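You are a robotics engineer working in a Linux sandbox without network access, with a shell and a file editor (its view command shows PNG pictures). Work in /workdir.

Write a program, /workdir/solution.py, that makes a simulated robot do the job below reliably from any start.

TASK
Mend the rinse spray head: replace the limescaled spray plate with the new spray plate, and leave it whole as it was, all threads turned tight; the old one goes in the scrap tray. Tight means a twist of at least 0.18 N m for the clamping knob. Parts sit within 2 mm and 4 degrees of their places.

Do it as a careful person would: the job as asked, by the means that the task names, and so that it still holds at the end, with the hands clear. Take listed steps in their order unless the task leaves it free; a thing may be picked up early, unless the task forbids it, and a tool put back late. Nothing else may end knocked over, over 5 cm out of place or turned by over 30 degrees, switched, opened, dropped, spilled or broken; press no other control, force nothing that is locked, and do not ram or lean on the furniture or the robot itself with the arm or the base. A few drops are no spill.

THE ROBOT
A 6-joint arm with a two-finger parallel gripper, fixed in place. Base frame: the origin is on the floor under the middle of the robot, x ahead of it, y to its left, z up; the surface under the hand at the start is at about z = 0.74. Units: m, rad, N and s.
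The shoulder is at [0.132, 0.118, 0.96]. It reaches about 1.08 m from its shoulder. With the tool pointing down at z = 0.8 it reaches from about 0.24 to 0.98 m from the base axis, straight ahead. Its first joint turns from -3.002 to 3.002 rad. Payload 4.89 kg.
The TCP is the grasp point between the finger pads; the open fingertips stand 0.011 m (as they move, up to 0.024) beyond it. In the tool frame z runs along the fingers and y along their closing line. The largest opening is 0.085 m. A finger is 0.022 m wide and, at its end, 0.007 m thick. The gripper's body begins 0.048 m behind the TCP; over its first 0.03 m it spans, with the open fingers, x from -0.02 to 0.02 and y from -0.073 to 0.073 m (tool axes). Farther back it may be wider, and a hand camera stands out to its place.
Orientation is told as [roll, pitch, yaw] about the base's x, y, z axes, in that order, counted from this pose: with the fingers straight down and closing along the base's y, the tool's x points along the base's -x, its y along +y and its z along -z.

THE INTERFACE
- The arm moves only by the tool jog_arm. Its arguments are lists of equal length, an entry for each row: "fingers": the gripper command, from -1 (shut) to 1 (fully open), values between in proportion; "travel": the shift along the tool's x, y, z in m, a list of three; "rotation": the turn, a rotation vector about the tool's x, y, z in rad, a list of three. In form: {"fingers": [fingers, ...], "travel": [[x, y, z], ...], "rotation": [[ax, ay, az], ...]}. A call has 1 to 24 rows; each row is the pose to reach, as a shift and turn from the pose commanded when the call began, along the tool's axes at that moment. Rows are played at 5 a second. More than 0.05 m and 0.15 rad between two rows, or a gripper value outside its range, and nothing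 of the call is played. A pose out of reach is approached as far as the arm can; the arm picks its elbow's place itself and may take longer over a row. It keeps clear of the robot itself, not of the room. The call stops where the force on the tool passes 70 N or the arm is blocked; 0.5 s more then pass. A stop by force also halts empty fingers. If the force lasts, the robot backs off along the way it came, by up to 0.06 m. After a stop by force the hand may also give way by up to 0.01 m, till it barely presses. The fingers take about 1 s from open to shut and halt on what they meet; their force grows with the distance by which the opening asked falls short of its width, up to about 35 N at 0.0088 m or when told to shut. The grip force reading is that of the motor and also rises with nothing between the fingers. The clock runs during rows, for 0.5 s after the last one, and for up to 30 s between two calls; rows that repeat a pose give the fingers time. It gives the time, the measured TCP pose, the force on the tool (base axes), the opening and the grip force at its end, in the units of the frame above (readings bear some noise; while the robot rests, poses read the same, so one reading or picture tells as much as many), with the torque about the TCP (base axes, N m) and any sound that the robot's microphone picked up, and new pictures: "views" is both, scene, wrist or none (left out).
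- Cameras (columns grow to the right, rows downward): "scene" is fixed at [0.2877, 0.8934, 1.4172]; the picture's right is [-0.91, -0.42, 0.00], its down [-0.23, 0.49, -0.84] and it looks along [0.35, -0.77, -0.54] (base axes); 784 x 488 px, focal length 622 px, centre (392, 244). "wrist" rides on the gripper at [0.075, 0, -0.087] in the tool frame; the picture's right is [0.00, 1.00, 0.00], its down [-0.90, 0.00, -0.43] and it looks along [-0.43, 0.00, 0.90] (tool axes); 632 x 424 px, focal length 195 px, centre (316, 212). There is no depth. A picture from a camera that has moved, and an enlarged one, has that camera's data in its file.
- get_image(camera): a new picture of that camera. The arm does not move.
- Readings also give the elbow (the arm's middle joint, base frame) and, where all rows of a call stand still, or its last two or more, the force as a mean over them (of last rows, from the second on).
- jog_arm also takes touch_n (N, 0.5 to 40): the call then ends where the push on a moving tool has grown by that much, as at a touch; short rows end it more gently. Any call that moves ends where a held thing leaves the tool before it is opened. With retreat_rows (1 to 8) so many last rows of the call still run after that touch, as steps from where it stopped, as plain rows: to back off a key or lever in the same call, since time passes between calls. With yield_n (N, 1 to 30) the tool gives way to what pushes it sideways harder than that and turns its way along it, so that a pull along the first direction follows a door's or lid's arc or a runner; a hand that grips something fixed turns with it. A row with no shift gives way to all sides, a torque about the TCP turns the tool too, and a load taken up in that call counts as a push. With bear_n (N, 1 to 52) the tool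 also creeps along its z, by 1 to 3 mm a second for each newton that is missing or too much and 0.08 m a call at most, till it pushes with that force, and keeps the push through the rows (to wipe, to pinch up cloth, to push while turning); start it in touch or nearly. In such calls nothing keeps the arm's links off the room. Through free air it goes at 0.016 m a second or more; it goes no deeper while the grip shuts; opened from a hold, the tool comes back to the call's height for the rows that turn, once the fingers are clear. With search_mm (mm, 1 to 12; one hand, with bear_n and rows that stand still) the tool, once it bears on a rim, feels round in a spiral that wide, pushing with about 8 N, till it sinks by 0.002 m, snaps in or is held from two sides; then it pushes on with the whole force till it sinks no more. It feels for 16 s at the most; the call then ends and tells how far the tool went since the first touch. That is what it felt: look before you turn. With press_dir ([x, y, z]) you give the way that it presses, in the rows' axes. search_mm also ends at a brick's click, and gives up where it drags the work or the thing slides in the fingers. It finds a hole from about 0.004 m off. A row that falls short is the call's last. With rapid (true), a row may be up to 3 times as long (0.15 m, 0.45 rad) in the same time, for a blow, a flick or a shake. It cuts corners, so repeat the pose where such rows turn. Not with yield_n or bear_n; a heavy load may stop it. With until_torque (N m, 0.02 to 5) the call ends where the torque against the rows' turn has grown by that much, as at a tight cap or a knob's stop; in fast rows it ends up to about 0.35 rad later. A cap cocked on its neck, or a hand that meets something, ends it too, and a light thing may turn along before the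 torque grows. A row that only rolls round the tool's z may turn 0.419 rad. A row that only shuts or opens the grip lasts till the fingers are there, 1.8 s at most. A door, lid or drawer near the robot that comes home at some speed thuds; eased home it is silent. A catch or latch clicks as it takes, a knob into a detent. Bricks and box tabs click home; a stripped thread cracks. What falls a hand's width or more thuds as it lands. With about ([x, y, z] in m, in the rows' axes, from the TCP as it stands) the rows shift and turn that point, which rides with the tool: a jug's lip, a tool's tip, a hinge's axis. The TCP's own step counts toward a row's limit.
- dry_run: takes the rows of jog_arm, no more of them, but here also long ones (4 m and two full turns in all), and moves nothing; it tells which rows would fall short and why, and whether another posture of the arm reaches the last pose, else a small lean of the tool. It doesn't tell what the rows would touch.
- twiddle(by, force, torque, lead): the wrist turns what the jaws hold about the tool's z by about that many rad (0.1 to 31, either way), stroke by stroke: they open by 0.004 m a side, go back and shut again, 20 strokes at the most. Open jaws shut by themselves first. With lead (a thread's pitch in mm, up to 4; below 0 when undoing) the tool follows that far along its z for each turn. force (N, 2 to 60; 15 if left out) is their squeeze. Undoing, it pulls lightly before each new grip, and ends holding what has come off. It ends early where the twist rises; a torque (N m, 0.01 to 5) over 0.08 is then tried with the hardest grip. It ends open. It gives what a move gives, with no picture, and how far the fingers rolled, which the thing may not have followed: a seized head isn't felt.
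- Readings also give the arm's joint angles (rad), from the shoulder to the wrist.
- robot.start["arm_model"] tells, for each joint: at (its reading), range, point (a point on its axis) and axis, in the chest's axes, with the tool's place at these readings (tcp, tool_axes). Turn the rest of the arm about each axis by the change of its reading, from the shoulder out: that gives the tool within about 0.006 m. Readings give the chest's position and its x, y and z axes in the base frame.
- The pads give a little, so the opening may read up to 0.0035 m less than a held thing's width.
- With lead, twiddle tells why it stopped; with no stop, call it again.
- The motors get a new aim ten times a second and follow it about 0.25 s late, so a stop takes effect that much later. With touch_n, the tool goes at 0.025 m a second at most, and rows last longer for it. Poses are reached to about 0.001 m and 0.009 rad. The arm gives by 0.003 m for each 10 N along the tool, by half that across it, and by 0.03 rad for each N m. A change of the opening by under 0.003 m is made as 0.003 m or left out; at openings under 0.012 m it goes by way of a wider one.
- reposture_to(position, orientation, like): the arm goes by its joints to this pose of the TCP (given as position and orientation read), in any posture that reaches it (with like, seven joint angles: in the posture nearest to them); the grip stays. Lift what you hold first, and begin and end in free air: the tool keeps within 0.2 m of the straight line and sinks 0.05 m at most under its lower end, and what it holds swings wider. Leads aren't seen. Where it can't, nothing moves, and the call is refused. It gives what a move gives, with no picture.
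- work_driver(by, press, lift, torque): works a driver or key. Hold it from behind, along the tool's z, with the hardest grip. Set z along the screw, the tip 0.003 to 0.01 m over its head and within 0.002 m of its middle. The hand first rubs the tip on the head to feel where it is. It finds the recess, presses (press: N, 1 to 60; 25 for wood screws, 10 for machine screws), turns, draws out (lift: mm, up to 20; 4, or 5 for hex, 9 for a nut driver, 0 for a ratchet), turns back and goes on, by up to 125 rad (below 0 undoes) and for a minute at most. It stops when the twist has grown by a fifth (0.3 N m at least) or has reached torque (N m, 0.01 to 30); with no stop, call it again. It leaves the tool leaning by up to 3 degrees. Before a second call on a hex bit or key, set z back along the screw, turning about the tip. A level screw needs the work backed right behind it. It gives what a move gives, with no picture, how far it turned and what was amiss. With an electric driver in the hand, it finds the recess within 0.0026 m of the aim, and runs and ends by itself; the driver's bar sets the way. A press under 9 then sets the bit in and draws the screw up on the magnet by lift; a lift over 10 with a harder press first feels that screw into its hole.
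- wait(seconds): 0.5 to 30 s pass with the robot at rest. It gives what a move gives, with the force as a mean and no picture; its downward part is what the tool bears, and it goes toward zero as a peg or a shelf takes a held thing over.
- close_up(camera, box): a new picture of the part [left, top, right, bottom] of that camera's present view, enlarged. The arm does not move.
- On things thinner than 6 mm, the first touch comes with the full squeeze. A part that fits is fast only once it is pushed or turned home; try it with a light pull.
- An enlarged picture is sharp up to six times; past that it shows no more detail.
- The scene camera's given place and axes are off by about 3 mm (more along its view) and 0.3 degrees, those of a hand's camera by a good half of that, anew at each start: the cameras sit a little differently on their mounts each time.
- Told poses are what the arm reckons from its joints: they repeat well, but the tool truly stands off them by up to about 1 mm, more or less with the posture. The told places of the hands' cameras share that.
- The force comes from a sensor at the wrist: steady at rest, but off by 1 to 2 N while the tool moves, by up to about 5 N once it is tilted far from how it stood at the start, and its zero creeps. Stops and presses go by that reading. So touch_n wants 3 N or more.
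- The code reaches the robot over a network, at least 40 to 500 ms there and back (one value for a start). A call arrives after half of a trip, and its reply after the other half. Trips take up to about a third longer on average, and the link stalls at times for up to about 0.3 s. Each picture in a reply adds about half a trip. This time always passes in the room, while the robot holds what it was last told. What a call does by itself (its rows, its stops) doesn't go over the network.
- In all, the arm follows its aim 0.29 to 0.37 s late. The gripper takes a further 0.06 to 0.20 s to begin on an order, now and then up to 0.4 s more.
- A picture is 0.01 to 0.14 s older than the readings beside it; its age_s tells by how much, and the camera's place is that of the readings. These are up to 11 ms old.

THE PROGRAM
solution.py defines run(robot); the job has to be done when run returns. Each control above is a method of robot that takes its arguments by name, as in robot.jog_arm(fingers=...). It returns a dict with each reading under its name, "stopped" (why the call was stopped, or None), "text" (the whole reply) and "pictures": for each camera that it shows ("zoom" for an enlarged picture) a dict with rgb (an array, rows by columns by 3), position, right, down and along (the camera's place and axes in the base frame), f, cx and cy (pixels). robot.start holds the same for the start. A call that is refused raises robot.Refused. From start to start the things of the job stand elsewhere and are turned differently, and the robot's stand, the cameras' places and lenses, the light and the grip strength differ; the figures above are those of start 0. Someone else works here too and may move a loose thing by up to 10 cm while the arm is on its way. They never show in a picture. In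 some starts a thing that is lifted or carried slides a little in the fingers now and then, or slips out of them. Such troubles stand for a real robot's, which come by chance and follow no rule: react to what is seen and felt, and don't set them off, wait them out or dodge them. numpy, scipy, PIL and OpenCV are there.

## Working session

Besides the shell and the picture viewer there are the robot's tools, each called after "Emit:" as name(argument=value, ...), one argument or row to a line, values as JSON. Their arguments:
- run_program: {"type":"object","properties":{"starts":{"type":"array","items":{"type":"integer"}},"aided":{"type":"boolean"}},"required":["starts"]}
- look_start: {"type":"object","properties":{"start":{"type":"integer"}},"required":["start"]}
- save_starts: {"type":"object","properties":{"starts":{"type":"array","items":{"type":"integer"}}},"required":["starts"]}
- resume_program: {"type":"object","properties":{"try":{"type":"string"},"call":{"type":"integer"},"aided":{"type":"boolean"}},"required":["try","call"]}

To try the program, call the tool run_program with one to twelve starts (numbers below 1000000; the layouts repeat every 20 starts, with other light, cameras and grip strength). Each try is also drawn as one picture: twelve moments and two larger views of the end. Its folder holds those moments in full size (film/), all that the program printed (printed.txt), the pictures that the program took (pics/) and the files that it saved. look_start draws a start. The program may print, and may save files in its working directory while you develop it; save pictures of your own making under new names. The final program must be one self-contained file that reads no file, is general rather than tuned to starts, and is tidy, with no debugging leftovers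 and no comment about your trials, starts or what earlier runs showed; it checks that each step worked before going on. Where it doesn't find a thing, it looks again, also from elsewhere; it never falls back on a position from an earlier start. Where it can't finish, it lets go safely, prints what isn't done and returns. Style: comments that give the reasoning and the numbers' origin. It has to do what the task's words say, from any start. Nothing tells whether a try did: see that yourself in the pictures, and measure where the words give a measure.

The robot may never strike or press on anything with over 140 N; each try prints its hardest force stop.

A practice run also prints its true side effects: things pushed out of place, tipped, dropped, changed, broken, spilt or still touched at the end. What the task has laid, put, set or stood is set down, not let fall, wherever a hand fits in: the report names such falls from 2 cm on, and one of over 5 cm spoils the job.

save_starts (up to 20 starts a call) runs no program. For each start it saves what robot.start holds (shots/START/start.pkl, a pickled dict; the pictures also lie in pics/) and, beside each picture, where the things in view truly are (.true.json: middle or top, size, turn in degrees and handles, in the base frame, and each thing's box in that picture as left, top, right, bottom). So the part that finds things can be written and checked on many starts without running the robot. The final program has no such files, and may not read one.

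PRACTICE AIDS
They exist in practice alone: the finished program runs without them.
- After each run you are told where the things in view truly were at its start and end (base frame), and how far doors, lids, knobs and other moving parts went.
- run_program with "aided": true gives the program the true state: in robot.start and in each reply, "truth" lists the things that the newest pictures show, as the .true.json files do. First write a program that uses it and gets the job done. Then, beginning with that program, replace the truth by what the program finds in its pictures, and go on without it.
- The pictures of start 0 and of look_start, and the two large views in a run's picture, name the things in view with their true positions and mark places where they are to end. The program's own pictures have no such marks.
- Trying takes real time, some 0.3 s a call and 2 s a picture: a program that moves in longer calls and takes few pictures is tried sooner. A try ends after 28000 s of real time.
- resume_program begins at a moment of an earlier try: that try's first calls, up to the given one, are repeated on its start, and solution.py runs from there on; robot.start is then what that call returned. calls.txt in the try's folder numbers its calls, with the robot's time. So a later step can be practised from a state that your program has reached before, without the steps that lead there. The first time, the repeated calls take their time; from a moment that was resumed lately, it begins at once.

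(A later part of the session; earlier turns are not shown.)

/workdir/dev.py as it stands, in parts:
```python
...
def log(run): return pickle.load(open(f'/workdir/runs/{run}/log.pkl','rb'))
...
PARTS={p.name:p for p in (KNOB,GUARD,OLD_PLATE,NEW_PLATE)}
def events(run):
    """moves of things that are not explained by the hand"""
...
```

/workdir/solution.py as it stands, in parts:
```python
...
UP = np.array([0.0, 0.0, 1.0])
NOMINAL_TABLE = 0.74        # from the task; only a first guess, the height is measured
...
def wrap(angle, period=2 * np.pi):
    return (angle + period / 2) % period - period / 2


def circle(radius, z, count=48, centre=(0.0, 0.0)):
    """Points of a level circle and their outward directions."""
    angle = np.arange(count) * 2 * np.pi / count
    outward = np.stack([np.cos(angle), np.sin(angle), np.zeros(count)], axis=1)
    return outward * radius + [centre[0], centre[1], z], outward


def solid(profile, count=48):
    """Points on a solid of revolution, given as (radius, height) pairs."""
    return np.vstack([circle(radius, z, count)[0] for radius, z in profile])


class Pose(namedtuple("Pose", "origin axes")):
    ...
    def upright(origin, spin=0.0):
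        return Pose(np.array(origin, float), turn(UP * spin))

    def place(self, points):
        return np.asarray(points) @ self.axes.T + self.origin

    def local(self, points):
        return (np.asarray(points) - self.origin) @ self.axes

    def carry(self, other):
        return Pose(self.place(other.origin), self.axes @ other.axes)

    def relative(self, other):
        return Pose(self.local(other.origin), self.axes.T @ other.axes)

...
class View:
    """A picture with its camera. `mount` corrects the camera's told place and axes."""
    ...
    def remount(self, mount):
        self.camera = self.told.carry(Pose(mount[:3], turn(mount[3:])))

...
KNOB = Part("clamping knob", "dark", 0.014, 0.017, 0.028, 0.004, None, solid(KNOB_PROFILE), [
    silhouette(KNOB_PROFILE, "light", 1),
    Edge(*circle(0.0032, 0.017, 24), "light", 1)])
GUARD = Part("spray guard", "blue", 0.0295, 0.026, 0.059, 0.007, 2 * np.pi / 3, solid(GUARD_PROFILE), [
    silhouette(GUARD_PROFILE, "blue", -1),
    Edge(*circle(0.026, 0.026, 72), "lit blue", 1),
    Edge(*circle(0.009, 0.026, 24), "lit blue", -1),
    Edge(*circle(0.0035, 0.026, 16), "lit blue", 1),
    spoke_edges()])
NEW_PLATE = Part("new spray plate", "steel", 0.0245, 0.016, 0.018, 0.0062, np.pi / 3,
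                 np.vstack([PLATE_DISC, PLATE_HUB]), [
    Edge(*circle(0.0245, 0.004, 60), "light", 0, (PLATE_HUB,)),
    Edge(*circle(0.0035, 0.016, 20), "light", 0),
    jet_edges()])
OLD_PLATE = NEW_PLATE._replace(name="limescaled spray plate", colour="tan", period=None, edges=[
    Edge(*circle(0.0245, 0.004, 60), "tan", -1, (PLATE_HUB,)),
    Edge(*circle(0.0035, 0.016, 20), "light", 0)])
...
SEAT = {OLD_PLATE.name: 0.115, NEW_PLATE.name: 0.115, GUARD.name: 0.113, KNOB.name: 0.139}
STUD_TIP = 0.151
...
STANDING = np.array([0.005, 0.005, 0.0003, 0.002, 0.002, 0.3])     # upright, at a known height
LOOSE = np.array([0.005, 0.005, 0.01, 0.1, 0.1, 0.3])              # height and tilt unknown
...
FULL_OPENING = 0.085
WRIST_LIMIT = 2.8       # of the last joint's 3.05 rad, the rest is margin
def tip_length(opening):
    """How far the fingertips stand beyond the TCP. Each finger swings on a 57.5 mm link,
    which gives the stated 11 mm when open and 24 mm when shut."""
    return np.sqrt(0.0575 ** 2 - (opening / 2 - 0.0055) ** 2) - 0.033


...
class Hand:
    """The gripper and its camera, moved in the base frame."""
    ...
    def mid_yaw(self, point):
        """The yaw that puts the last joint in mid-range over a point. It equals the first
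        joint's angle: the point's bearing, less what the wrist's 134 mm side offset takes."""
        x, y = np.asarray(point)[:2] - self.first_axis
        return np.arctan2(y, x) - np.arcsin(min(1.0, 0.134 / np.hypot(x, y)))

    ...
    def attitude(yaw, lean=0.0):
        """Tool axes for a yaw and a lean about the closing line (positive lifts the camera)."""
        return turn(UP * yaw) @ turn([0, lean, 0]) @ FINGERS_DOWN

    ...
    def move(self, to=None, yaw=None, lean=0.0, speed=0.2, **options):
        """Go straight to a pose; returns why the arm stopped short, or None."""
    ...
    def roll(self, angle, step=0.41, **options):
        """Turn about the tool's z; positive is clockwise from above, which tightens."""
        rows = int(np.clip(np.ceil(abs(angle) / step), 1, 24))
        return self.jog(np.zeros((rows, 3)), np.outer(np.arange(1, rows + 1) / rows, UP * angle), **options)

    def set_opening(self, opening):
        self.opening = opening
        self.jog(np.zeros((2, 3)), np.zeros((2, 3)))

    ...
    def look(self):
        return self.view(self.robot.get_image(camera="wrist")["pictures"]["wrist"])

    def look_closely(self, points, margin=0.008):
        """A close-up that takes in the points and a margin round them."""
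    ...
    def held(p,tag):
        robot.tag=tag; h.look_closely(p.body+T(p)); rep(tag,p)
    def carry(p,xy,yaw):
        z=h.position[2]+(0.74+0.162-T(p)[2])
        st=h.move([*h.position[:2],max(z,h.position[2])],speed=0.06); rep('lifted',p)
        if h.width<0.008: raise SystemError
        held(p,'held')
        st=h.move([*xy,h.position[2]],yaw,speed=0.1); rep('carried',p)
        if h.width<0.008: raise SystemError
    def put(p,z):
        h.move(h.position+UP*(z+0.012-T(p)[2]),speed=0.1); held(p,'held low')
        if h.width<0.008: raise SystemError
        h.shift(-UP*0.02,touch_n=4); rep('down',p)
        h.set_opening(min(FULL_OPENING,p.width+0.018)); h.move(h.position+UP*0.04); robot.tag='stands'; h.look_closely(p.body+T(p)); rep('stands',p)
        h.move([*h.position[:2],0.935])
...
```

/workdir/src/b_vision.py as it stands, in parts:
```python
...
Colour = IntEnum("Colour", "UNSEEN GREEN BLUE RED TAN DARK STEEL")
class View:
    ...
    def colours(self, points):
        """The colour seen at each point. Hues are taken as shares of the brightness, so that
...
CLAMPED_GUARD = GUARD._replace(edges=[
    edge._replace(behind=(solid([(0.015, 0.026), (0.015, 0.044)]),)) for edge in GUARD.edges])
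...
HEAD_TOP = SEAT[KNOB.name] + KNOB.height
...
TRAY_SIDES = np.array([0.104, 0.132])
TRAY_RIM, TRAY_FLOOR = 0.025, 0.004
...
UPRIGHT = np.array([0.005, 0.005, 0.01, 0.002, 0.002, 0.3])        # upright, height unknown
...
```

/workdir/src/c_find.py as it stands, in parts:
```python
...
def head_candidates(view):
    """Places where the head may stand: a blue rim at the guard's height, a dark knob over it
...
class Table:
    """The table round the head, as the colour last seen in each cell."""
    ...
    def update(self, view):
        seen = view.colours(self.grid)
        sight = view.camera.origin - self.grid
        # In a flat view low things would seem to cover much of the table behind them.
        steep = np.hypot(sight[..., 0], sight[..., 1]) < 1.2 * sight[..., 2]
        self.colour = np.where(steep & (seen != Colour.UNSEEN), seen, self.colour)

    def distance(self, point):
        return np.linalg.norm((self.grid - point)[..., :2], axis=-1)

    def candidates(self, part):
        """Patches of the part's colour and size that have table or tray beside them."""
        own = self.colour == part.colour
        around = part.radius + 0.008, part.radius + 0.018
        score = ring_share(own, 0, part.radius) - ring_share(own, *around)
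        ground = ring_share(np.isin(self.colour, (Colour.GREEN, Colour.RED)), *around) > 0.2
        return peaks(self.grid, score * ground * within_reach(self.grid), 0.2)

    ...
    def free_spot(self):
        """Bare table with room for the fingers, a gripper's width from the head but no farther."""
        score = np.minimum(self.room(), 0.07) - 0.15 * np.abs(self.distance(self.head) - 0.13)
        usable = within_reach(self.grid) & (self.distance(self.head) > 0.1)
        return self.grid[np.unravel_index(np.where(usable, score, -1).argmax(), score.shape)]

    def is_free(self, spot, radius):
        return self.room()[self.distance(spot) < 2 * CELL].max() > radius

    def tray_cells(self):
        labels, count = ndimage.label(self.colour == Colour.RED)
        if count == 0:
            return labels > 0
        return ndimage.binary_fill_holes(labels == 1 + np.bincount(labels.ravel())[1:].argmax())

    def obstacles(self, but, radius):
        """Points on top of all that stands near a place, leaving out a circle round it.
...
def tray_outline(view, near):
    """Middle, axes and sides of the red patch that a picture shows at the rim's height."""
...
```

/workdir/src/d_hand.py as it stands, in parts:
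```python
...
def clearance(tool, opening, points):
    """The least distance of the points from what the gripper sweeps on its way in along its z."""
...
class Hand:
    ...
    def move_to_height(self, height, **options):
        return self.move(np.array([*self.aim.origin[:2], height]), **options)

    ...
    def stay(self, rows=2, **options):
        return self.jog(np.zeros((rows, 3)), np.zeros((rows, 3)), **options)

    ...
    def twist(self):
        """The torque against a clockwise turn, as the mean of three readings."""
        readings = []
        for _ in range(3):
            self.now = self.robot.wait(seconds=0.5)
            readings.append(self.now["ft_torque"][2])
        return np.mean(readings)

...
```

```bash
cd /workdir && cat > src/e_job.py <<'E'


# ---------------------------------------------------------------- the job

PITCH = 0.001           # the stud is M6, right-handed
THREAD = 0.006          # the knob rises six turns before it is free
TIGHT = 0.18            # N m, from the task
AIMED_TWIST = 0.28      # N m; well over TIGHT, and under the 0.3 or more at which the fingers slip
SURE = 0.55             # share of a part's edges that must show; the right part gives 0.7 to 1
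LOOKOUT = 0.33          # TCP over the table; the fingers then clear the leaflet's 0.265
LOOKOUTS = [(0.0, 0.0), (-0.1, 0.0), (0.0, 0.1), (0.0, -0.1), (0.1, 0.0)]       # from the head
ATTEMPTS = 6


class Setback(Exception):
    """A step went wrong, but may be tried again."""


class Failure(Exception):
    """The job can't be finished."""


class Job:
    def __init__(self, robot):
        self.robot = robot
        self.hand = Hand(robot)
        self.head = UP * NOMINAL_TABLE      # where the head's axis meets the table
        self.table = None
        self.spins = {}                     # how guard and plate are turned on the head
        self.places = {}                    # where each part was last seen
        self.held = None                    # the part in the fingers
        self.grip = None                    # and its pose in the tool's frame

    # ------------------------------------------------------------ moving

    def go(self, to, yaw=None, lean=None, **options):
        """A move through free air, which has to end where it was meant to."""
        options.setdefault("speed", 0.1 if self.held else 0.2)
        stopped = self.hand.move(to, yaw, lean, **options)
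        self.check_hold()
        if stopped:
            raise Setback(f"the arm {stopped}")

    def check_hold(self):
        if self.held and abs(self.hand.width - self.held.width) > 0.005:
            part, self.held = self.held, None
            self.places.pop(part.name, None)
            raise Setback(f"the {part.name} has slipped out of the fingers")

    @property
    def travel_height(self):
        """The TCP's height at which fingers and load pass 1 cm over the whole head."""
        return self.head[2] + HEAD_TOP + 0.01 + (self.grip.origin[2] if self.held else tip_length(0))

    @staticmethod
    def backed(tool, height):
        """The TCP's place when it is drawn back along the fingers to a height."""
        return tool.origin + tool.axes[:, 2] * (height - tool.origin[2]) / tool.axes[2, 2]

    def withdraw(self, **options):
        if self.hand.aim.origin[2] < self.travel_height - 0.004:
            self.go(self.backed(self.hand.aim, self.travel_height), **options)

    def travel(self, to, yaw, lean=0.0):
        """Up, across and down again."""
        self.withdraw()
        start = self.hand.aim.origin
        height = max(start[2], to[2], self.travel_height)
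        if height > start[2] + 0.02:
            self.go(np.array([*start[:2], height]))
        if height > to[2] + 0.02:
            self.go(np.array([*to[:2], height]), yaw, lean)
        self.go(to, yaw, lean)

    def camera_to(self, over, height, swing=0.0):
        """Bring the hand camera over a point, with the TCP at a height over the table."""
        yaw = self.hand.mid_yaw(over) + swing
        aside = attitude(yaw) @ self.hand.lens_on_tool.origin
        self.travel(np.array([*(over - aside)[:2], self.head[2] + height]), yaw)

    def grip_pose(self, part, origin, yaw, lean=0.0):
        """The tool's pose for taking an upright part. Leaning dips a corner of each finger."""
        axes = attitude(yaw, lean)
        tips = origin + UP * (part.tips + 0.011 * abs(np.sin(lean)))
        return Pose(tips - axes[:, 2] * tip_length(part.width), axes)

    def plan(self, part, origin, leans=(0.0,)):
        """The yaw and lean that leave the gripper most room at a part's place. 2 cm are
        enough; among equals the upright hand and the wrist's mid-range are preferred."""
        mid = self.hand.mid_yaw(origin)
        if self.is_on_stud(origin):
            return mid, 0.0
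        points = self.table.obstacles(origin, part.radius + 0.01)

        def merit(choice):
            room = clearance(self.grip_pose(part, origin, *choice), part.width + 0.022, points)
            return min(room, 0.02) - 0.001 * abs(choice[0] - mid) - 0.06 * abs(choice[1]) * (room > 0)

        return max(((mid + swing, lean) for swing in np.linspace(-2.6, 2.6, 27) for lean in leans), key=merit)

    # ------------------------------------------------------------ seeing

    def is_on_stud(self, origin):
        return np.linalg.norm((origin - self.head)[:2]) < 0.012 and origin[2] > self.head[2] + 0.1

    def seat(self, part):
        return Pose.upright(self.head + UP * SEAT[part.name], self.spins.get(part.name, 0.0))

    def look_around(self):
        """Take a wide picture and enter it in the map of the table."""
        view = self.hand.look()
        view.hidden.append(self.head + solid([(0.03, 0.0), (0.03, HEAD_TOP)]))
        if self.held:
            view.hidden.append(self.hand.pose.carry(self.grip).place(1.1 * self.held.body))
        self.table.update(view)
        return view

    def survey(self, offset):
        """Two pictures from one point, since the fingers hide a part of each."""
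        for swing in (-0.9, 0.9):
            self.camera_to(self.head + [*offset, 0], LOOKOUT, swing)
            self.look_around()

    def measure(self, part, guess, reach, slack):
        """The part's pose from a close-up, or None if it is not within `reach` of the guess."""
        view = self.hand.look_closely(guess.place(part.body), reach + 0.004)
        pose, share = fit(view, part, guess, reach, slack)
        if part.colour in (Colour.TAN, Colour.STEEL):       # the two plates differ in colour alone
            limescaled = np.mean(view.colours(pose.place(circle(0.017, 0.004)[0])) == Colour.TAN) > 0.2
            share *= limescaled == (part.colour == Colour.TAN)
        return pose if share >= SURE else None

    def inspect(self, part, guess):
        """Go over a place and see whether the part is there."""
        self.hand.opening = min(FULL_OPENING, part.width + 0.022)
        self.travel(np.array([*guess.origin[:2], self.travel_height]), self.plan(part, guess.origin)[0])
        self.look_around()
        return self.measure(part, guess, 0.012, STANDING)

    def guesses(self, part):
        """Where it was last seen, then whatever a fresh look from each lookout suggests."""
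        if part.name in self.places:
            yield self.places.pop(part.name)
        for offset in LOOKOUTS:
            self.survey(offset)
            yield from map(Pose.upright, self.table.candidates(part))
            if offset == LOOKOUTS[0] and part is not KNOB:
                yield self.seat(part)

    def find(self, part):
        for guess in self.guesses(part):
            pose = self.inspect(part, guess)
            if pose is not None:
                self.places[part.name] = pose
                return pose
        raise Failure(f"the {part.name} was not found")

    def find_tray(self):
        for offset in LOOKOUTS:
            for _ in range(3):      # a tray that is cut off by the picture's edge is looked at again
                cells = self.table.tray_cells()
                if not cells.any():
                    break
                guess = self.table.grid[cells].mean(axis=0)
                self.camera_to(guess, 0.26)
                outline = tray_outline(self.look_around(), guess)
                if outline and np.abs(np.sort(outline[1]) - TRAY_SIDES).max() < 0.012:
                    return outline
            self.survey(offset)
        raise Failure("the scrap tray was not found")

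    def head_guesses(self):
        """From the scene camera first; then from both cameras, with the arm in other places."""
        yield from head_candidates(View(self.robot.start["pictures"]["scene"]))
        for bearing in (0.0, 0.8, -0.8):
            self.camera_to(0.6 * np.array([np.cos(bearing), np.sin(bearing), 0.0]), LOOKOUT + 0.1)
            yield from head_candidates(self.hand.look())
            yield from head_candidates(View(self.robot.get_image(camera="scene")["pictures"]["scene"]))

    def find_head(self):
        self.go(np.array([*self.hand.aim.origin[:2], max(self.hand.height, NOMINAL_TABLE + LOOKOUT + 0.04)]))
        for guess in self.head_guesses():
            self.camera_to(guess, LOOKOUT)
            nearer = [spot for spot in head_candidates(self.hand.look()) if np.linalg.norm(spot - guess) < 0.08]
            rough = Pose.upright((nearer or [guess])[0] + UP * SEAT[GUARD.name])
            pose = self.measure(CLAMPED_GUARD, rough, 0.012, UPRIGHT)
            if pose is not None:
                self.head = pose.origin - UP * SEAT[GUARD.name]
                return
        raise Failure("the spray head was not found")

    def feel_top(self):
        """The height of whatever is topmost on the head's axis, felt with shut fingers."""
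        self.hand.opening = 0.0
        self.travel(self.head + UP * (HEAD_TOP + 0.022 + tip_length(0)), self.hand.mid_yaw(self.head))
        if not self.hand.move_to_height(self.head[2] + HEAD_TOP - 0.02 + tip_length(0), **GENTLY):
            raise Failure("the head's top was not felt where it was seen")
        top = self.hand.height - tip_length(0)
        self.go(self.hand.aim.origin + UP * 0.012)
        return top

    def measure_head(self):
        """Find the head's axis and the hand camera's true place together. Seen from four sides,
        an error of the camera turns with the hand while the head stays, so the two come apart."""
        self.head = np.array([*self.head[:2], self.feel_top() - HEAD_TOP])
        self.hand.opening = FULL_OPENING
        views = []
        for swing in (0.75, 2.25, -0.75, -2.25):
            self.go(self.head + UP * 0.185, self.hand.mid_yaw(self.head) + swing)
            views.append(self.hand.look_closely(self.seat(GUARD).place(GUARD.body)))
        effects = np.vstack([np.hstack([np.eye(3)[:, :2], -view.told.axes]) for view in views])
        for slack in (UPRIGHT, UPRIGHT, STANDING):
            poses, shares = zip(*(fit(view, CLAMPED_GUARD, self.seat(GUARD), 0.007, slack) for view in views))
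            misses = np.concatenate([pose.origin - self.seat(GUARD).origin for pose in poses])
            change = np.linalg.lstsq(effects, misses, rcond=None)[0]
            self.head = self.head + [*change[:2], 0]
            self.hand.mount = self.hand.mount + change[2:]
            for view in views:
                view.remount(self.hand.mount)
        if min(shares) < SURE or np.abs(effects @ change - misses).max() > 0.001:
            raise Setback("the close-ups of the head disagree")
        spin = np.angle(np.mean([np.exp(3j * pose.spin) for pose in poses])) / 3
        # On the head as it stands, a row of the plate's jets lies square to a spoke of the guard.
        self.spins = {GUARD.name: spin, NEW_PLATE.name: spin + np.pi / 2}
        self.places = {part.name: self.seat(part) for part in (KNOB, GUARD, OLD_PLATE)}

    def measure_grip(self):
        """See how the part sits in the fingers now. It can only slide along the pads and
        swing about the closing line."""
        tool = self.hand.pose
        guess = tool.carry(self.grip)
        view = self.hand.look_closely(guess.place(self.held.body), 0.014)
        pose, share = fit(view, self.held, guess, 0.008, LOOSE)
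        if share < SURE:
            raise Setback(f"the {self.held.name} can't be made out in the fingers")
        self.grip = tool.relative(pose)

    # ------------------------------------------------------------ taking

    def take(self, part):
        if part is KNOB and self.is_on_stud(self.places.get(KNOB.name, self.seat(KNOB)).origin):
            top = self.feel_top()
            if top > self.head[2] + STUD_TIP + 0.0025:
                return self.unscrew(top - KNOB.height)
            self.places.pop(KNOB.name, None)
        self.pick(part)

    def pick(self, part):
        pose = self.find(part)
        yaw, lean = self.plan(part, pose.origin, (0.0, 0.2, -0.2, 0.4, -0.4))
        tool = self.grip_pose(part, pose.origin, yaw, lean)
        self.travel(self.backed(tool, self.travel_height), yaw, lean)
        # A last look with the fingertips still over anything that may have been moved meanwhile.
        self.go(self.backed(tool, tool.origin[2] + 0.04))
        pose = self.measure(part, pose, 0.008, LOOSE)
        if pose is None:
            del self.places[part.name]
            raise Setback(f"the {part.name} is no longer where it was seen")
        tool = self.grip_pose(part, np.maximum(pose.origin, [-np.inf, -np.inf, self.head[2]]), yaw, lean)
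        self.go(self.backed(tool, tool.origin[2] + 0.03))
        self.go(tool.origin, **GENTLY)
        self.hand.set_opening(0.0)
        self.hold(part, pose)

    def hold(self, part, pose):
        """Check the grip on a part that stands at `pose`, and lift it."""
        if abs(self.hand.width - part.width) > 0.004:
            raise Setback(f"the fingers did not close on the {part.name}")
        self.held, self.grip = part, self.hand.pose.relative(pose)
        self.grip.origin[1] = 0.0       # the fingers centre it
        if self.is_on_stud(pose.origin):
            self.withdraw(speed=0.025, touch_n=15)
        else:
            self.withdraw(speed=0.06)

    def grip_knob(self, underside, wrist):
        """Take the knob on the stud anew, with the last joint at the given angle."""
        self.hand.set_opening(KNOB.width + 0.012)
        self.hand.roll(wrist - self.hand.wrist)
        knob = np.array([*self.head[:2], underside])
        self.go(self.grip_pose(KNOB, knob, self.hand.yaw).origin, lean=0.0, speed=0.03)
        self.hand.set_opening(0.0)
        if abs(self.hand.width - KNOB.width) > 0.004:
            raise Setback("the fingers did not close on the clamping knob")

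    def knob_is_free(self):
        """A light pull: does the knob come along?"""
        before = self.hand.height
        self.hand.move(self.hand.aim.origin + UP * 0.004, speed=0.005, touch_n=4)
        return self.hand.height - before > 0.0022

    def unscrew(self, underside):
        for _ in range(10):
            self.grip_knob(underside, WRIST_LIMIT)
            self.hand.roll(-2 * WRIST_LIMIT)
            underside += PITCH * WRIST_LIMIT / np.pi
            if self.knob_is_free():
                tips = self.hand.height - tip_length(KNOB.width)
                return self.hold(KNOB, Pose.upright([*self.head[:2], tips - KNOB.tips]))
        raise Setback("the clamping knob did not come off")

    # ------------------------------------------------------------ putting

    def level_lean(self):
        """The lean of the hand that holds the part level."""
        bore = self.grip.axes[:, 2]
        return np.arctan2(-bore[0], -bore[2])

    def tcp_for(self, origin, yaw):
        return origin - attitude(yaw, self.level_lean()) @ self.grip.origin

    def carry_to(self, origin, yaw):
        """Bring the held part's underside to a point, level."""
        lean = self.level_lean()
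        tool = Pose(self.tcp_for(origin, yaw), attitude(yaw, lean))
        self.travel(np.array([*tool.origin[:2], max(tool.origin[2], self.travel_height)]), yaw, lean)
        if tool.origin[2] < self.travel_height:
            self.go(tool.origin)

    def gap_under(self, height):
        return self.hand.pose.place(self.grip.origin)[2] - height

    def release(self):
        part, self.held = self.held, None
        self.places[part.name] = self.hand.pose.carry(self.grip)
        self.hand.set_opening(min(FULL_OPENING, part.width + 0.02))
        self.withdraw(speed=0.1)

    def set_down(self, spot, is_clear):
        """Set the held part on a spot, unless a last look or an early touch speaks against it."""
        part = self.held
        self.measure_grip()
        yaw = self.plan(part, spot, (self.level_lean(),))[0]
        self.carry_to(spot + UP * 0.06, yaw)
        self.look_around()
        if not is_clear():
            return False
        self.measure_grip()
        self.go(self.tcp_for(spot + UP * 0.03, yaw), yaw, self.level_lean())
        touched = self.hand.move(self.tcp_for(spot - UP * 0.006, yaw), **GENTLY)
        self.check_hold()
        if not touched or self.gap_under(spot[2]) > 0.008:
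            return False
        self.release()
        self.look_around()
        if self.measure(part, Pose.upright(spot), 0.008, STANDING) is None:
            raise Setback(f"the {part.name} does not stand where it was put")
        return True

    def park(self):
        for _ in range(3):
            spot, radius = self.table.free_spot(), self.held.radius
            if self.set_down(spot, lambda: self.table.is_free(spot, radius + 0.008)):
                return
        raise Setback("no free place was found on the table")

    def scrap(self):
        for _ in range(3):
            spot = self.find_tray()[0].origin + UP * TRAY_FLOOR
            if self.set_down(spot, lambda: self.table.tray_cells()[self.table.distance(spot) < 0.032].all()):
                return
        raise Setback("the way into the scrap tray was not clear")

    def stud_yaw(self):
        """The yaw that turns the held part as it belongs; for the knob, one with a full stroke ahead."""
        mid = self.hand.mid_yaw(self.head)
        if self.held is KNOB:
            return mid + WRIST_LIMIT - 0.1
        spin = Pose(0, attitude(mid, self.level_lean()) @ self.grip.axes).spin
        return mid + wrap(self.spins[self.held.name] - spin, self.held.period)

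    def thread_on(self, rest):
        """Lower the held part over the stud until its underside is at `rest` over the table."""
        self.measure_grip()
        self.carry_to(self.head + UP * (HEAD_TOP + 0.01), self.stud_yaw())
        for _ in range(3):
            self.measure_grip()
            if self.held is KNOB and (abs(self.level_lean()) > 0.04 or abs(self.grip.origin[0]) > 0.0016):
                raise Setback("the clamping knob is not in line with the wrist")
            yaw = self.stud_yaw()
            self.go(self.tcp_for(self.head + UP * (STUD_TIP + 0.008), yaw), yaw, self.level_lean())
            self.hand.move(self.tcp_for(self.head + UP * (rest - 0.004), yaw), **GENTLY)
            # It may catch twice: on the stud's tip, and the guard's skirt on the plate's edge.
            for _ in range(3):
                self.check_hold()
                if self.gap_under(self.head[2] + rest) > 0.0012:
                    self.measure_grip()
                if self.gap_under(self.head[2] + rest) <= 0.0012:
                    return
                self.hand.stay(rows=6, bear_n=6, search_mm=3)
            self.withdraw(speed=0.025, touch_n=15)
        raise Setback(f"the {self.held.name} did not go onto the stud")

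    def check_seat(self, part):
        """The task allows 2 mm and 4 degrees; the rest is left for the error of measuring."""
        seat = self.seat(part)
        pose = self.measure(part, seat, 0.004, LOOSE)
        if pose is None or np.linalg.norm(pose.origin - seat.origin) > 0.0017 or pose.tilt > np.radians(3):
            raise Setback(f"the {part.name} is not on its seat")

    def mount(self):
        part = self.held
        self.thread_on(SEAT[part.name])
        self.release()
        self.check_seat(part)

    def screw_on(self):
        self.start_thread()
        self.held, self.places[KNOB.name] = None, self.seat(KNOB)
        seat = self.seat(KNOB).origin[2]
        underside = seat + THREAD
        for _ in range(10):
            underside = max(seat, underside - PITCH * WRIST_LIMIT / np.pi)
            self.grip_knob(underside, -WRIST_LIMIT)
            if self.hand.roll(2 * WRIST_LIMIT, until_torque=0.08):
                # It may only be tightened if it has run all the way down, not if it is cocked.
                self.hand.set_opening(KNOB.width + 0.012)
                self.withdraw()
                if abs(self.feel_top() - KNOB.height - seat) > 0.0012:
                    raise Setback("the clamping knob binds before it is down")
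                if self.tighten():
                    return
        raise Setback("the clamping knob does not get tight")

    def start_thread(self):
        """Turn the knob under a light push until a pull no longer lifts it."""
        for _ in range(3):
            self.thread_on(SEAT[KNOB.name] + THREAD)
            self.hand.roll(WRIST_LIMIT - self.hand.wrist, step=0.34, bear_n=5)
            if not self.knob_is_free():
                return
        raise Setback("the clamping knob does not catch its thread")

    def tighten(self):
        """Turn on in steps of about 0.03 N m. Returns whether the twist is surely enough."""
        self.grip_knob(self.seat(KNOB).origin[2], -1.0)
        zero = self.hand.twist()
        best = 0.0
        for _ in range(25):
            self.hand.roll(0.06)
            if self.hand.now["ft_torque"][2] - zero > TIGHT:
                best = max(best, self.hand.twist() - zero)
            if best >= AIMED_TWIST:
                break
        self.hand.set_opening(KNOB.width + 0.012)
        self.withdraw()
        return best > TIGHT + 0.04

    # ------------------------------------------------------------ the steps

    def recover(self):
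        """After a setback: empty the hand, and draw it back."""
        try:
            self.check_hold()
            if self.held:
                self.park()
        except Setback as setback:
            print(f"Also, {setback}.")
        if not self.held:
            self.hand.set_opening(min(FULL_OPENING, max(self.hand.width, 0.018) + 0.015))
            self.hand.move(self.backed(self.hand.aim, max(self.hand.height, self.travel_height)), speed=0.1)

    def persist(self, step):
        for _ in range(ATTEMPTS):
            try:
                return step()
            except Setback as setback:
                print(f"Trying again: {setback}.")
                self.recover()
        raise Failure(f"{ATTEMPTS} attempts did not succeed")

    def bring(self, part, put):
        if self.held is not part:
            self.take(part)
        put()

    def prepare(self):
        self.find_head()
        self.measure_head()
        self.table = Table(self.head)
        self.survey(LOOKOUTS[0])

    def check_tray(self):
        """The tray is loose, so see at the end that the old plate still lies in it."""
        plate = self.find(OLD_PLATE)
        tray, sides = self.find_tray()
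        if np.any(np.abs(tray.local(plate.origin)[:2]) > sides / 2 - OLD_PLATE.radius):
            self.bring(OLD_PLATE, self.scrap)

    def steps(self):
        return [("find and measure the spray head", self.prepare),
                ("take off the clamping knob", lambda: self.bring(KNOB, self.park)),
                ("take off the spray guard", lambda: self.bring(GUARD, self.park)),
                ("lay the limescaled plate in the scrap tray", lambda: self.bring(OLD_PLATE, self.scrap)),
                ("fit the new spray plate", lambda: self.bring(NEW_PLATE, self.mount)),
                ("put the spray guard back", lambda: self.bring(GUARD, self.mount)),
                ("screw the clamping knob tight", lambda: self.bring(KNOB, self.screw_on)),
                ("check the scrap tray", self.check_tray)]

    def leave(self):
        """End with an empty hand, high over the work."""
        self.recover()
        if not self.held:
            self.hand.opening = FULL_OPENING
            self.hand.move_to_height(max(self.hand.height, self.head[2] + LOOKOUT))


def run(robot):
    job = Job(robot)
    steps = job.steps()
    try:
        while steps:
            job.persist(steps[0][1])
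            steps.pop(0)
        print("The spray head is mended.")
    except (Failure, robot.Refused) as reason:
        print(f"Stopped: {reason}. Not done: {'; '.join(name for name, _ in steps)}.")
    job.leave()
E
cat > harness.py <<'E'

# ======== development harness (not part of the final program)
import pickle as _pk, sys as _sys
class _Spy:
    def __init__(s,robot):
        s._r=robot; s.start=robot.start; s.Refused=robot.Refused; s.log=[]; s.last=robot.start; s.truth={}; s._t(robot.start); s.n=0; s.notes=[]
    def _t(s,r):
        for x in r.get('truth') or []:
            if 'centre' in x or x['name'] not in s.truth or 'centre' not in s.truth[x['name']]: s.truth[x['name']]=x
    def __getattr__(s,name):
        f=getattr(s._r,name)
        def g(**kw):
            r=f(**kw); s._t(r); s.n+=1
            if r.get('position') is not None: s.last=r
            fr=_sys._getframe(1); st=[]
            while fr:
                if type(fr.f_locals.get('self')).__name__=='Job' and fr.f_code.co_name not in('persist','<lambda>','go'): st.append(fr.f_code.co_name+(':'+fr.f_locals['part'].name[:5] if fr.f_code.co_name=='bring' else ''))
                fr=fr.f_back
            e=dict(n=s.n,call=name,tag='/'.join(st[::-1]),opt={k:v for k,v in kw.items() if k not in('travel','rotation','fingers')},
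                   now={k:s.last.get(k) for k in('clock','position','orientation','wrist_force','ft_torque','width','grasp_force','joint angles')},
                   stopped=r.get('stopped'),text=r.get('text'),truth={k:dict(v) for k,v in s.truth.items() if any(w in k for w in('spray','knob','scrap'))},
                   pics={k:{a:b for a,b in v.items() if a!='rgb'} for k,v in (r.get('pictures') or {}).items()},notes=[])
            if 'travel' in kw: e['last_row']=(kw['fingers'][-1],kw['travel'][-1],kw['rotation'][-1],len(kw['travel']))
            s.log.append(e)
            return r
        return g
_fit=fit
def fit(view,part,guess,reach,slack=STANDING):
    pose,q=_fit(view,part,guess,reach,slack)
    if SPY.log: SPY.log[-1]['notes'].append(('fit',part.name,pose.origin.tolist(),pose.axes.tolist(),float(q),guess.origin.tolist(),guess.axes.tolist(),reach,slack.tolist(),(view.told.local(view.camera.origin)).tolist()))
    return pose,q
_print=print
def print(*a):
    _print(SPY.n,*a)
    if SPY.log: SPY.log[-1]['notes'].append(('print',' '.join(map(str,a))))
_run=run
def run(robot):
    spy=_Spy(robot); globals()['SPY']=spy
    try: _run(spy)
    finally: _pk.dump(spy.log,open('log.pkl','wb'))
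E
cat src/*.py harness.py > solution.py && python -c "
exec(open('/workdir/solution.py').read())
# sign check of level_lean
for l in (0.3,-0.2):
    j=Job.__new__(Job); j.grip=Pose(np.zeros(3),attitude(0.7,l)).relative(Pose.upright([0,0,0],1.0)); _print(l,j.level_lean())
"
```

```text
0.3 0.30000000000000004
-0.2 -0.2
```

Emit:
run_program(
  starts=[0,6],
  aided=true,
)

```text
start 0: the program ran to its end; ended at 510 s after 321 calls; force stops 0; side effects: none; picture: runs/009_start0/film.png
truly, at the start (base frame, m): new spray plate middle [0.511, 0.362, 0.748], turned -74.0 degrees; spray guard middle [0.595, 0.305, 0.866], turned -90.0 degrees; clamping knob middle [0.595, 0.305, 0.887], turned -90.0 degrees; limescaled spray plate middle [0.595, 0.305, 0.863], turned -90.0 degrees; scrap tray top [0.743, 0.29, 0.744], turned 88.0 degrees; small burner cap middle [0.578, -0.21, 0.747], turned -90.0 degrees; large burner head middle [0.578, -0.3, 0.753], turned -20.0 degrees; pan support middle [0.745, -0.12, 0.771], turned -110.0 degrees; spill ring middle [0.745, -0.279, 0.749], turned -90.0 degrees
truly, at the end (base frame, m): new spray plate middle [0.595, 0.305, 0.863], turned -150.0 degrees; spray guard middle [0.595, 0.306, 0.866], turned -90.0 degrees; clamping knob middle [0.595, 0.305, 0.887], turned -59.0 degrees; limescaled spray plate middle [0.744, 0.292, 0.752], turned -43.0 degrees; scrap tray top [0.743, 0.29, 0.744], turned 88.0 degrees; spray head leaflet middle [0.929, 0.309, 0.873], turned -90.0 degrees; scrap tray middle [0.743, 0.29, 0.752], turned 88.0 degrees
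318 The spray head is mended.

start 6: the program ran to its end; ended at 848 s after 453 calls; force stops 0; side effects: none; picture: runs/009_start6/film.png
truly, at the start (base frame, m): new spray plate middle [0.635, -0.524, 0.748], turned -114.0 degrees; spray guard middle [0.417, -0.495, 0.866], turned -45.0 degrees; clamping knob middle [0.417, -0.495, 0.887], turned -45.0 degrees; limescaled spray plate middle [0.417, -0.495, 0.863], turned -45.0 degrees; scrap tray top [0.477, -0.409, 0.744], turned -115.0 degrees; scrap tray middle [0.477, -0.409, 0.752], turned -115.0 degrees; spray head leaflet middle [0.626, -0.284, 0.873], turned -46.0 degrees
truly, at the end (base frame, m): new spray plate middle [0.417, -0.495, 0.863], turned -105.0 degrees; spray guard middle [0.417, -0.495, 0.866], turned 75.0 degrees; clamping knob middle [0.417, -0.495, 0.887], turned -65.0 degrees; limescaled spray plate middle [0.477, -0.409, 0.752], turned -58.0 degrees; scrap tray top [0.477, -0.409, 0.744], turned -115.0 degrees; spray head leaflet middle [0.626, -0.284, 0.873], turned -46.0 degrees; scrap tray middle [0.477, -0.409, 0.752], turned -115.0 degrees
101 Trying again: the spray guard has slipped out of the fingers.
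140 Trying again: the limescaled spray plate has slipped out of the fingers.
230 Trying again: the clamping knob is not in line with the wrist.
256 Trying again: the clamping knob is not in line with the wrist.
450 The spray head is mended.
```

```bash
cd /workdir && cat > rep.py <<'E'
from dev import *
import sys
def fits(run):
    for e in log(run):
        for n in e['notes']:
            if n[0]=='print': print('   >>',e['n'],n[1]); continue
            p=PARTS[n[1]]; pose=Pose(np.array(n[2]),np.array(n[3]))
            s=''
            if p.name in e['truth']:
                x=e['truth'][p.name]; c=pose.place(UP*p.height/2)
                sp=wrap(pose.spin-np.radians(x['yaw']+90),p.period) if p.period else 0
                s=f"err {((c-x['centre'])@tool(e).axes*1000).round(1)} tilt {np.degrees(pose.tilt):.1f}/{x.get('tilt')} spin {np.degrees(sp):.0f} inhand {(tool(e).local(pose.origin)*1000).round(1)}"
            print(e['n'],'/'.join(e['tag'].split('/')[-3:]),p.name[:8],f'q={n[4]:.2f}',s)
def calls(run,a,b):
    for e in log(run)[a-1:b]:
        n=e['now']; print(e['n'],e['call'][:5],'/'.join(e['tag'].split('/')[-2:]),n['clock'],n['position'],n['wrist_force'],n['ft_torque'][2],n['width'],'j7',n['joint angles'][-1],{k:v for k,v in e['opt'].items() if k not in('camera','box')} or '',(e['stopped'] or '')[:100],[x for x in e['text'].split('\n') if not x.startswith(('clock','posi','orient','wrist','ft_','width','grasp','joint','elbow','chest','mean','stopped')) and e['call'] in('jog_arm',)] or '')
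if __name__=='__main__':
    if sys.argv[1]=='f': fits(sys.argv[2])
    if sys.argv[1]=='c': calls(sys.argv[2],int(sys.argv[3]),int(sys.argv[4]))
    if sys.argv[1]=='e':
        for r in sys.argv[2:]: print(r); print('\n'.join(events(r)))
E
python rep.py f 009_start6 | tail -n +13; python rep.py e 009_start6
```

```text
18 prepare/measure_head spray gu q=0.98 err [-0.7 -0.3  0.9] tilt 0.0/0 spin -0 inhand [-0.3  2.  71.7]
78 park/set_down/measure_grip clamping q=0.87 err [-1.4  0.6  0.5] tilt 0.6/0 spin 0 inhand [-0.5  0.1 28.7]
83 park/set_down/measure_grip clamping q=0.88 err [-0.4 -1.   1.4] tilt 0.9/0 spin 0 inhand [ 0.6 -0.7 29.1]
89 park/set_down/measure clamping q=0.85 err [ 0.  -1.2  0.4] tilt 0.0/0 spin 0 inhand [  1.4  -0.8 190.5]
92 find/inspect/measure spray gu q=0.93 err [ 0.7 -0.2  0.9] tilt 0.0/0 spin -0 inhand [-0.3  0.1 77.1]
95 take/pick/measure spray gu q=0.93 err [ 0.7 -0.4  1. ] tilt 0.1/0 spin -0 inhand [-0.  -0.5 66. ]
100 park/set_down/measure_grip spray gu q=0.95 err [ 0.3 -0.1  1.2] tilt 0.5/0 spin -0 inhand [-0.4 -0.1 25.8]
   >> 101 Trying again: the spray guard has slipped out of the fingers.
112 find/inspect/measure spray gu q=0.95 err [0.6 0.6 1.1] tilt 0.0/0 spin -1 inhand [ -4.7  -1.5 190.5]
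115 take/pick/measure spray gu q=0.98 err [0.7 0.8 0.7] tilt 0.2/0 spin -0 inhand [-0.1  0.5 65.5]
120 park/set_down/measure_grip spray gu q=0.89 err [0.7 0.7 0.8] tilt 0.2/0 spin 0 inhand [ 0.1  0.6 26.7]
124 park/set_down/measure_grip spray gu q=0.98 err [ 0.5 -0.7  0.7] tilt 0.6/1 spin 0 inhand [ 0.6 -0.4 26.5]
130 park/set_down/measure spray gu q=0.97 err [ 0.9 -0.5  1.1] tilt 0.0/0 spin -0 inhand [ -0.    0.7 190.1]
133 find/inspect/measure limescal q=0.86 err [ 0.6 -0.2  0.6] tilt 0.0/0 spin 0 inhand [-0.1 -0.1 74.3]
136 take/pick/measure limescal q=0.93 err [ 0.9 -0.4  0.7] tilt 0.7/0 spin 0 inhand [-0.4  0.2 70.7]
   >> 140 Trying again: the limescaled spray plate has slipped out of the fingers.
151 find/inspect/measure limescal q=0.84 err [ 0.5 -0.2  0.7] tilt 0.0/0 spin 0 inhand [-0.1  0.5 74.6]
154 take/pick/measure limescal q=0.86 err [ 0.5 -0.1  0.7] tilt 0.8/0 spin 0 inhand [-0.1  0.9 70.5]
162 scrap/set_down/measure_grip limescal q=1.00 err [ 1.3 -0.7  0.7] tilt 0.4/0 spin 0 inhand [ 0.8 -0.1 29.8]
167 scrap/set_down/measure_grip limescal q=1.00 err [ 1.2 -0.5  0.8] tilt 0.6/1 spin 0 inhand [ 0.5 -0.3 30. ]
173 scrap/set_down/measure limescal q=1.00 err [ 0.2 -0.1  0.9] tilt 0.0/0 spin 0 inhand [ -0.3  -0.3 186.5]
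182 find/inspect/measure new spra q=1.00 err [ 1.  -0.5  0.7] tilt 0.0/0 spin -30 inhand [  0.6   0.9 189.5]
185 take/pick/measure new spra q=1.00 err [1.5 0.  0.5] tilt 0.1/0 spin -30 inhand [ 0.1  0.3 69.8]
190 mount/thread_on/measure_grip new spra q=0.97 err [ 0.6 -0.6  1.1] tilt 0.2/0 spin -30 inhand [-0.3  0.2 31.1]
192 mount/thread_on/measure_grip new spra q=0.99 err [ 0.6 -0.1  0.4] tilt 0.4/1 spin 30 inhand [-0.2  0.6 30.9]
197 mount/check_seat/measure new spra q=0.96 err [ 0.8 -0.4  0.3] tilt 0.1/0 spin 30 inhand [ 0.3  0.6 75. ]
200 find/inspect/measure spray gu q=0.97 err [-0.  -1.1  0.9] tilt 0.5/0 spin 0 inhand [ -0.1   0.6 190. ]
204 take/pick/measure spray gu q=0.96 err [-0.1  1.2  1. ] tilt 0.2/0 spin 0 inhand [ 0.2  0.2 66.4]
209 mount/thread_on/measure_grip spray gu q=0.89 err [0.9 0.5 0.6] tilt 0.3/0 spin 0 inhand [-0.2  0.7 26. ]
211 mount/thread_on/measure_grip spray gu q=0.98 err [-0.  -0.5  0.5] tilt 0.5/0 spin 0 inhand [-0.  -0.6 26.3]
216 mount/check_seat/measure spray gu q=0.94 err [-0.2 -0.5  0.9] tilt 0.0/0 spin -0 inhand [-0.4 -0.5 77.3]
219 find/inspect/measure clamping q=0.86 err [ 0.7 -0.2  1. ] tilt 0.9/0 spin 0 inhand [  0.4   0.3 191.3]
222 take/pick/measure clamping q=0.87 err [ 0.6 -0.9 -0.3] tilt 0.5/0 spin 0 inhand [ 0.7  0.1 67.1]
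227 start_thread/thread_on/measure_grip clamping q=0.87 err [-0.5 -0.9  1.1] tilt 1.1/0 spin 0 inhand [-1.8 -0.5 29. ]
230 start_thread/thread_on/measure_grip clamping q=0.91 err [-1.2  0.4  1.2] tilt 0.2/1 spin 0 inhand [-2.3  0.6 28.8]
   >> 230 Trying again: the clamping knob is not in line with the wrist.
231 park/set_down/measure_grip clamping q=0.90 err [-1.2  0.5  1.2] tilt 0.4/1 spin 0 inhand [-2.2  0.7 28.8]
235 park/set_down/measure_grip clamping q=0.89 err [ 0.4 -0.4  0.7] tilt 0.2/1 spin 0 inhand [-0.3  0.  28.2]
241 park/set_down/measure clamping q=0.80 err [ 0.7 -0.5  0.4] tilt 0.0/0 spin 0 inhand [ -0.3  -0.4 190.1]
246 find/inspect/measure clamping q=0.83 err [ 1.1 -0.8 -0.2] tilt 0.2/0 spin 0 inhand [ -0.2   1.  189.5]
249 take/pick/measure clamping q=0.85 err [ 1.1 -0.6 -0.4] tilt 0.5/0 spin 0 inhand [-0.4 -0.1 67.2]
254 start_thread/thread_on/measure_grip clamping q=0.92 err [ 0.8 -0.5  1.2] tilt 0.6/1 spin 0 inhand [-0.7 -0.4 28.6]
256 start_thread/thread_on/measure_grip clamping q=0.90 err [-1.5  1.1  1.4] tilt 0.6/1 spin 0 inhand [-2.6  0.6 28.9]
   >> 256 Trying again: the clamping knob is not in line with the wrist.
257 park/set_down/measure_grip clamping q=0.92 err [-1.3  1.1  1.2] tilt 0.6/1 spin 0 inhand [-2.4  0.6 28.7]
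261 park/set_down/measure_grip clamping q=0.89 err [ 0.8 -0.7  0.5] tilt 0.1/0 spin 0 inhand [-0.3 -0.2 28.7]
267 park/set_down/measure clamping q=0.85 err [ 1.1 -0.3  0.4] tilt 0.0/0 spin 0 inhand [ -0.4  -0.5 190. ]
272 find/inspect/measure clamping q=0.86 err [ 1.  -0.2  0.5] tilt 0.5/0 spin 0 inhand [ -0.4  -0.4 190.1]
275 take/pick/measure clamping q=0.83 err [ 1.  -0.3 -0.1] tilt 0.5/0 spin 0 inhand [-0.3 -0.1 67.4]
280 start_thread/thread_on/measure_grip clamping q=0.93 err [ 0.8 -0.7  0.9] tilt 0.9/0 spin 0 inhand [ 0.1 -0.4 28.7]
283 start_thread/thread_on/measure_grip clamping q=0.91 err [-0.9  0.7  1.2] tilt 0.3/1 spin 0 inhand [-1.5  0.5 29.1]
286 start_thread/thread_on/measure_grip clamping q=0.85 err [-1.   0.4  0.6] tilt 0.7/1 spin 0 inhand [-1.   0.3 27.8]
447 find/inspect/measure limescal q=1.00 err [ 0.5 -0.3  0.2] tilt 0.3/0 spin 0 inhand [  0.4   0.2 185.6]
   >> 450 The spray head is mended.
009_start6
101 jog_arm bring:spray/park/set_down/carry_to/travel t=220.5 spray guar [0.417, -0.495, 0.919]->[0.319, -0.455, 0.753] rel [-1. -0. 12.]->[-16.  19. 177.] tilt 0->0 w=0.014 stopped in row 7: the held thing left the tool; the commanded pose is 
```

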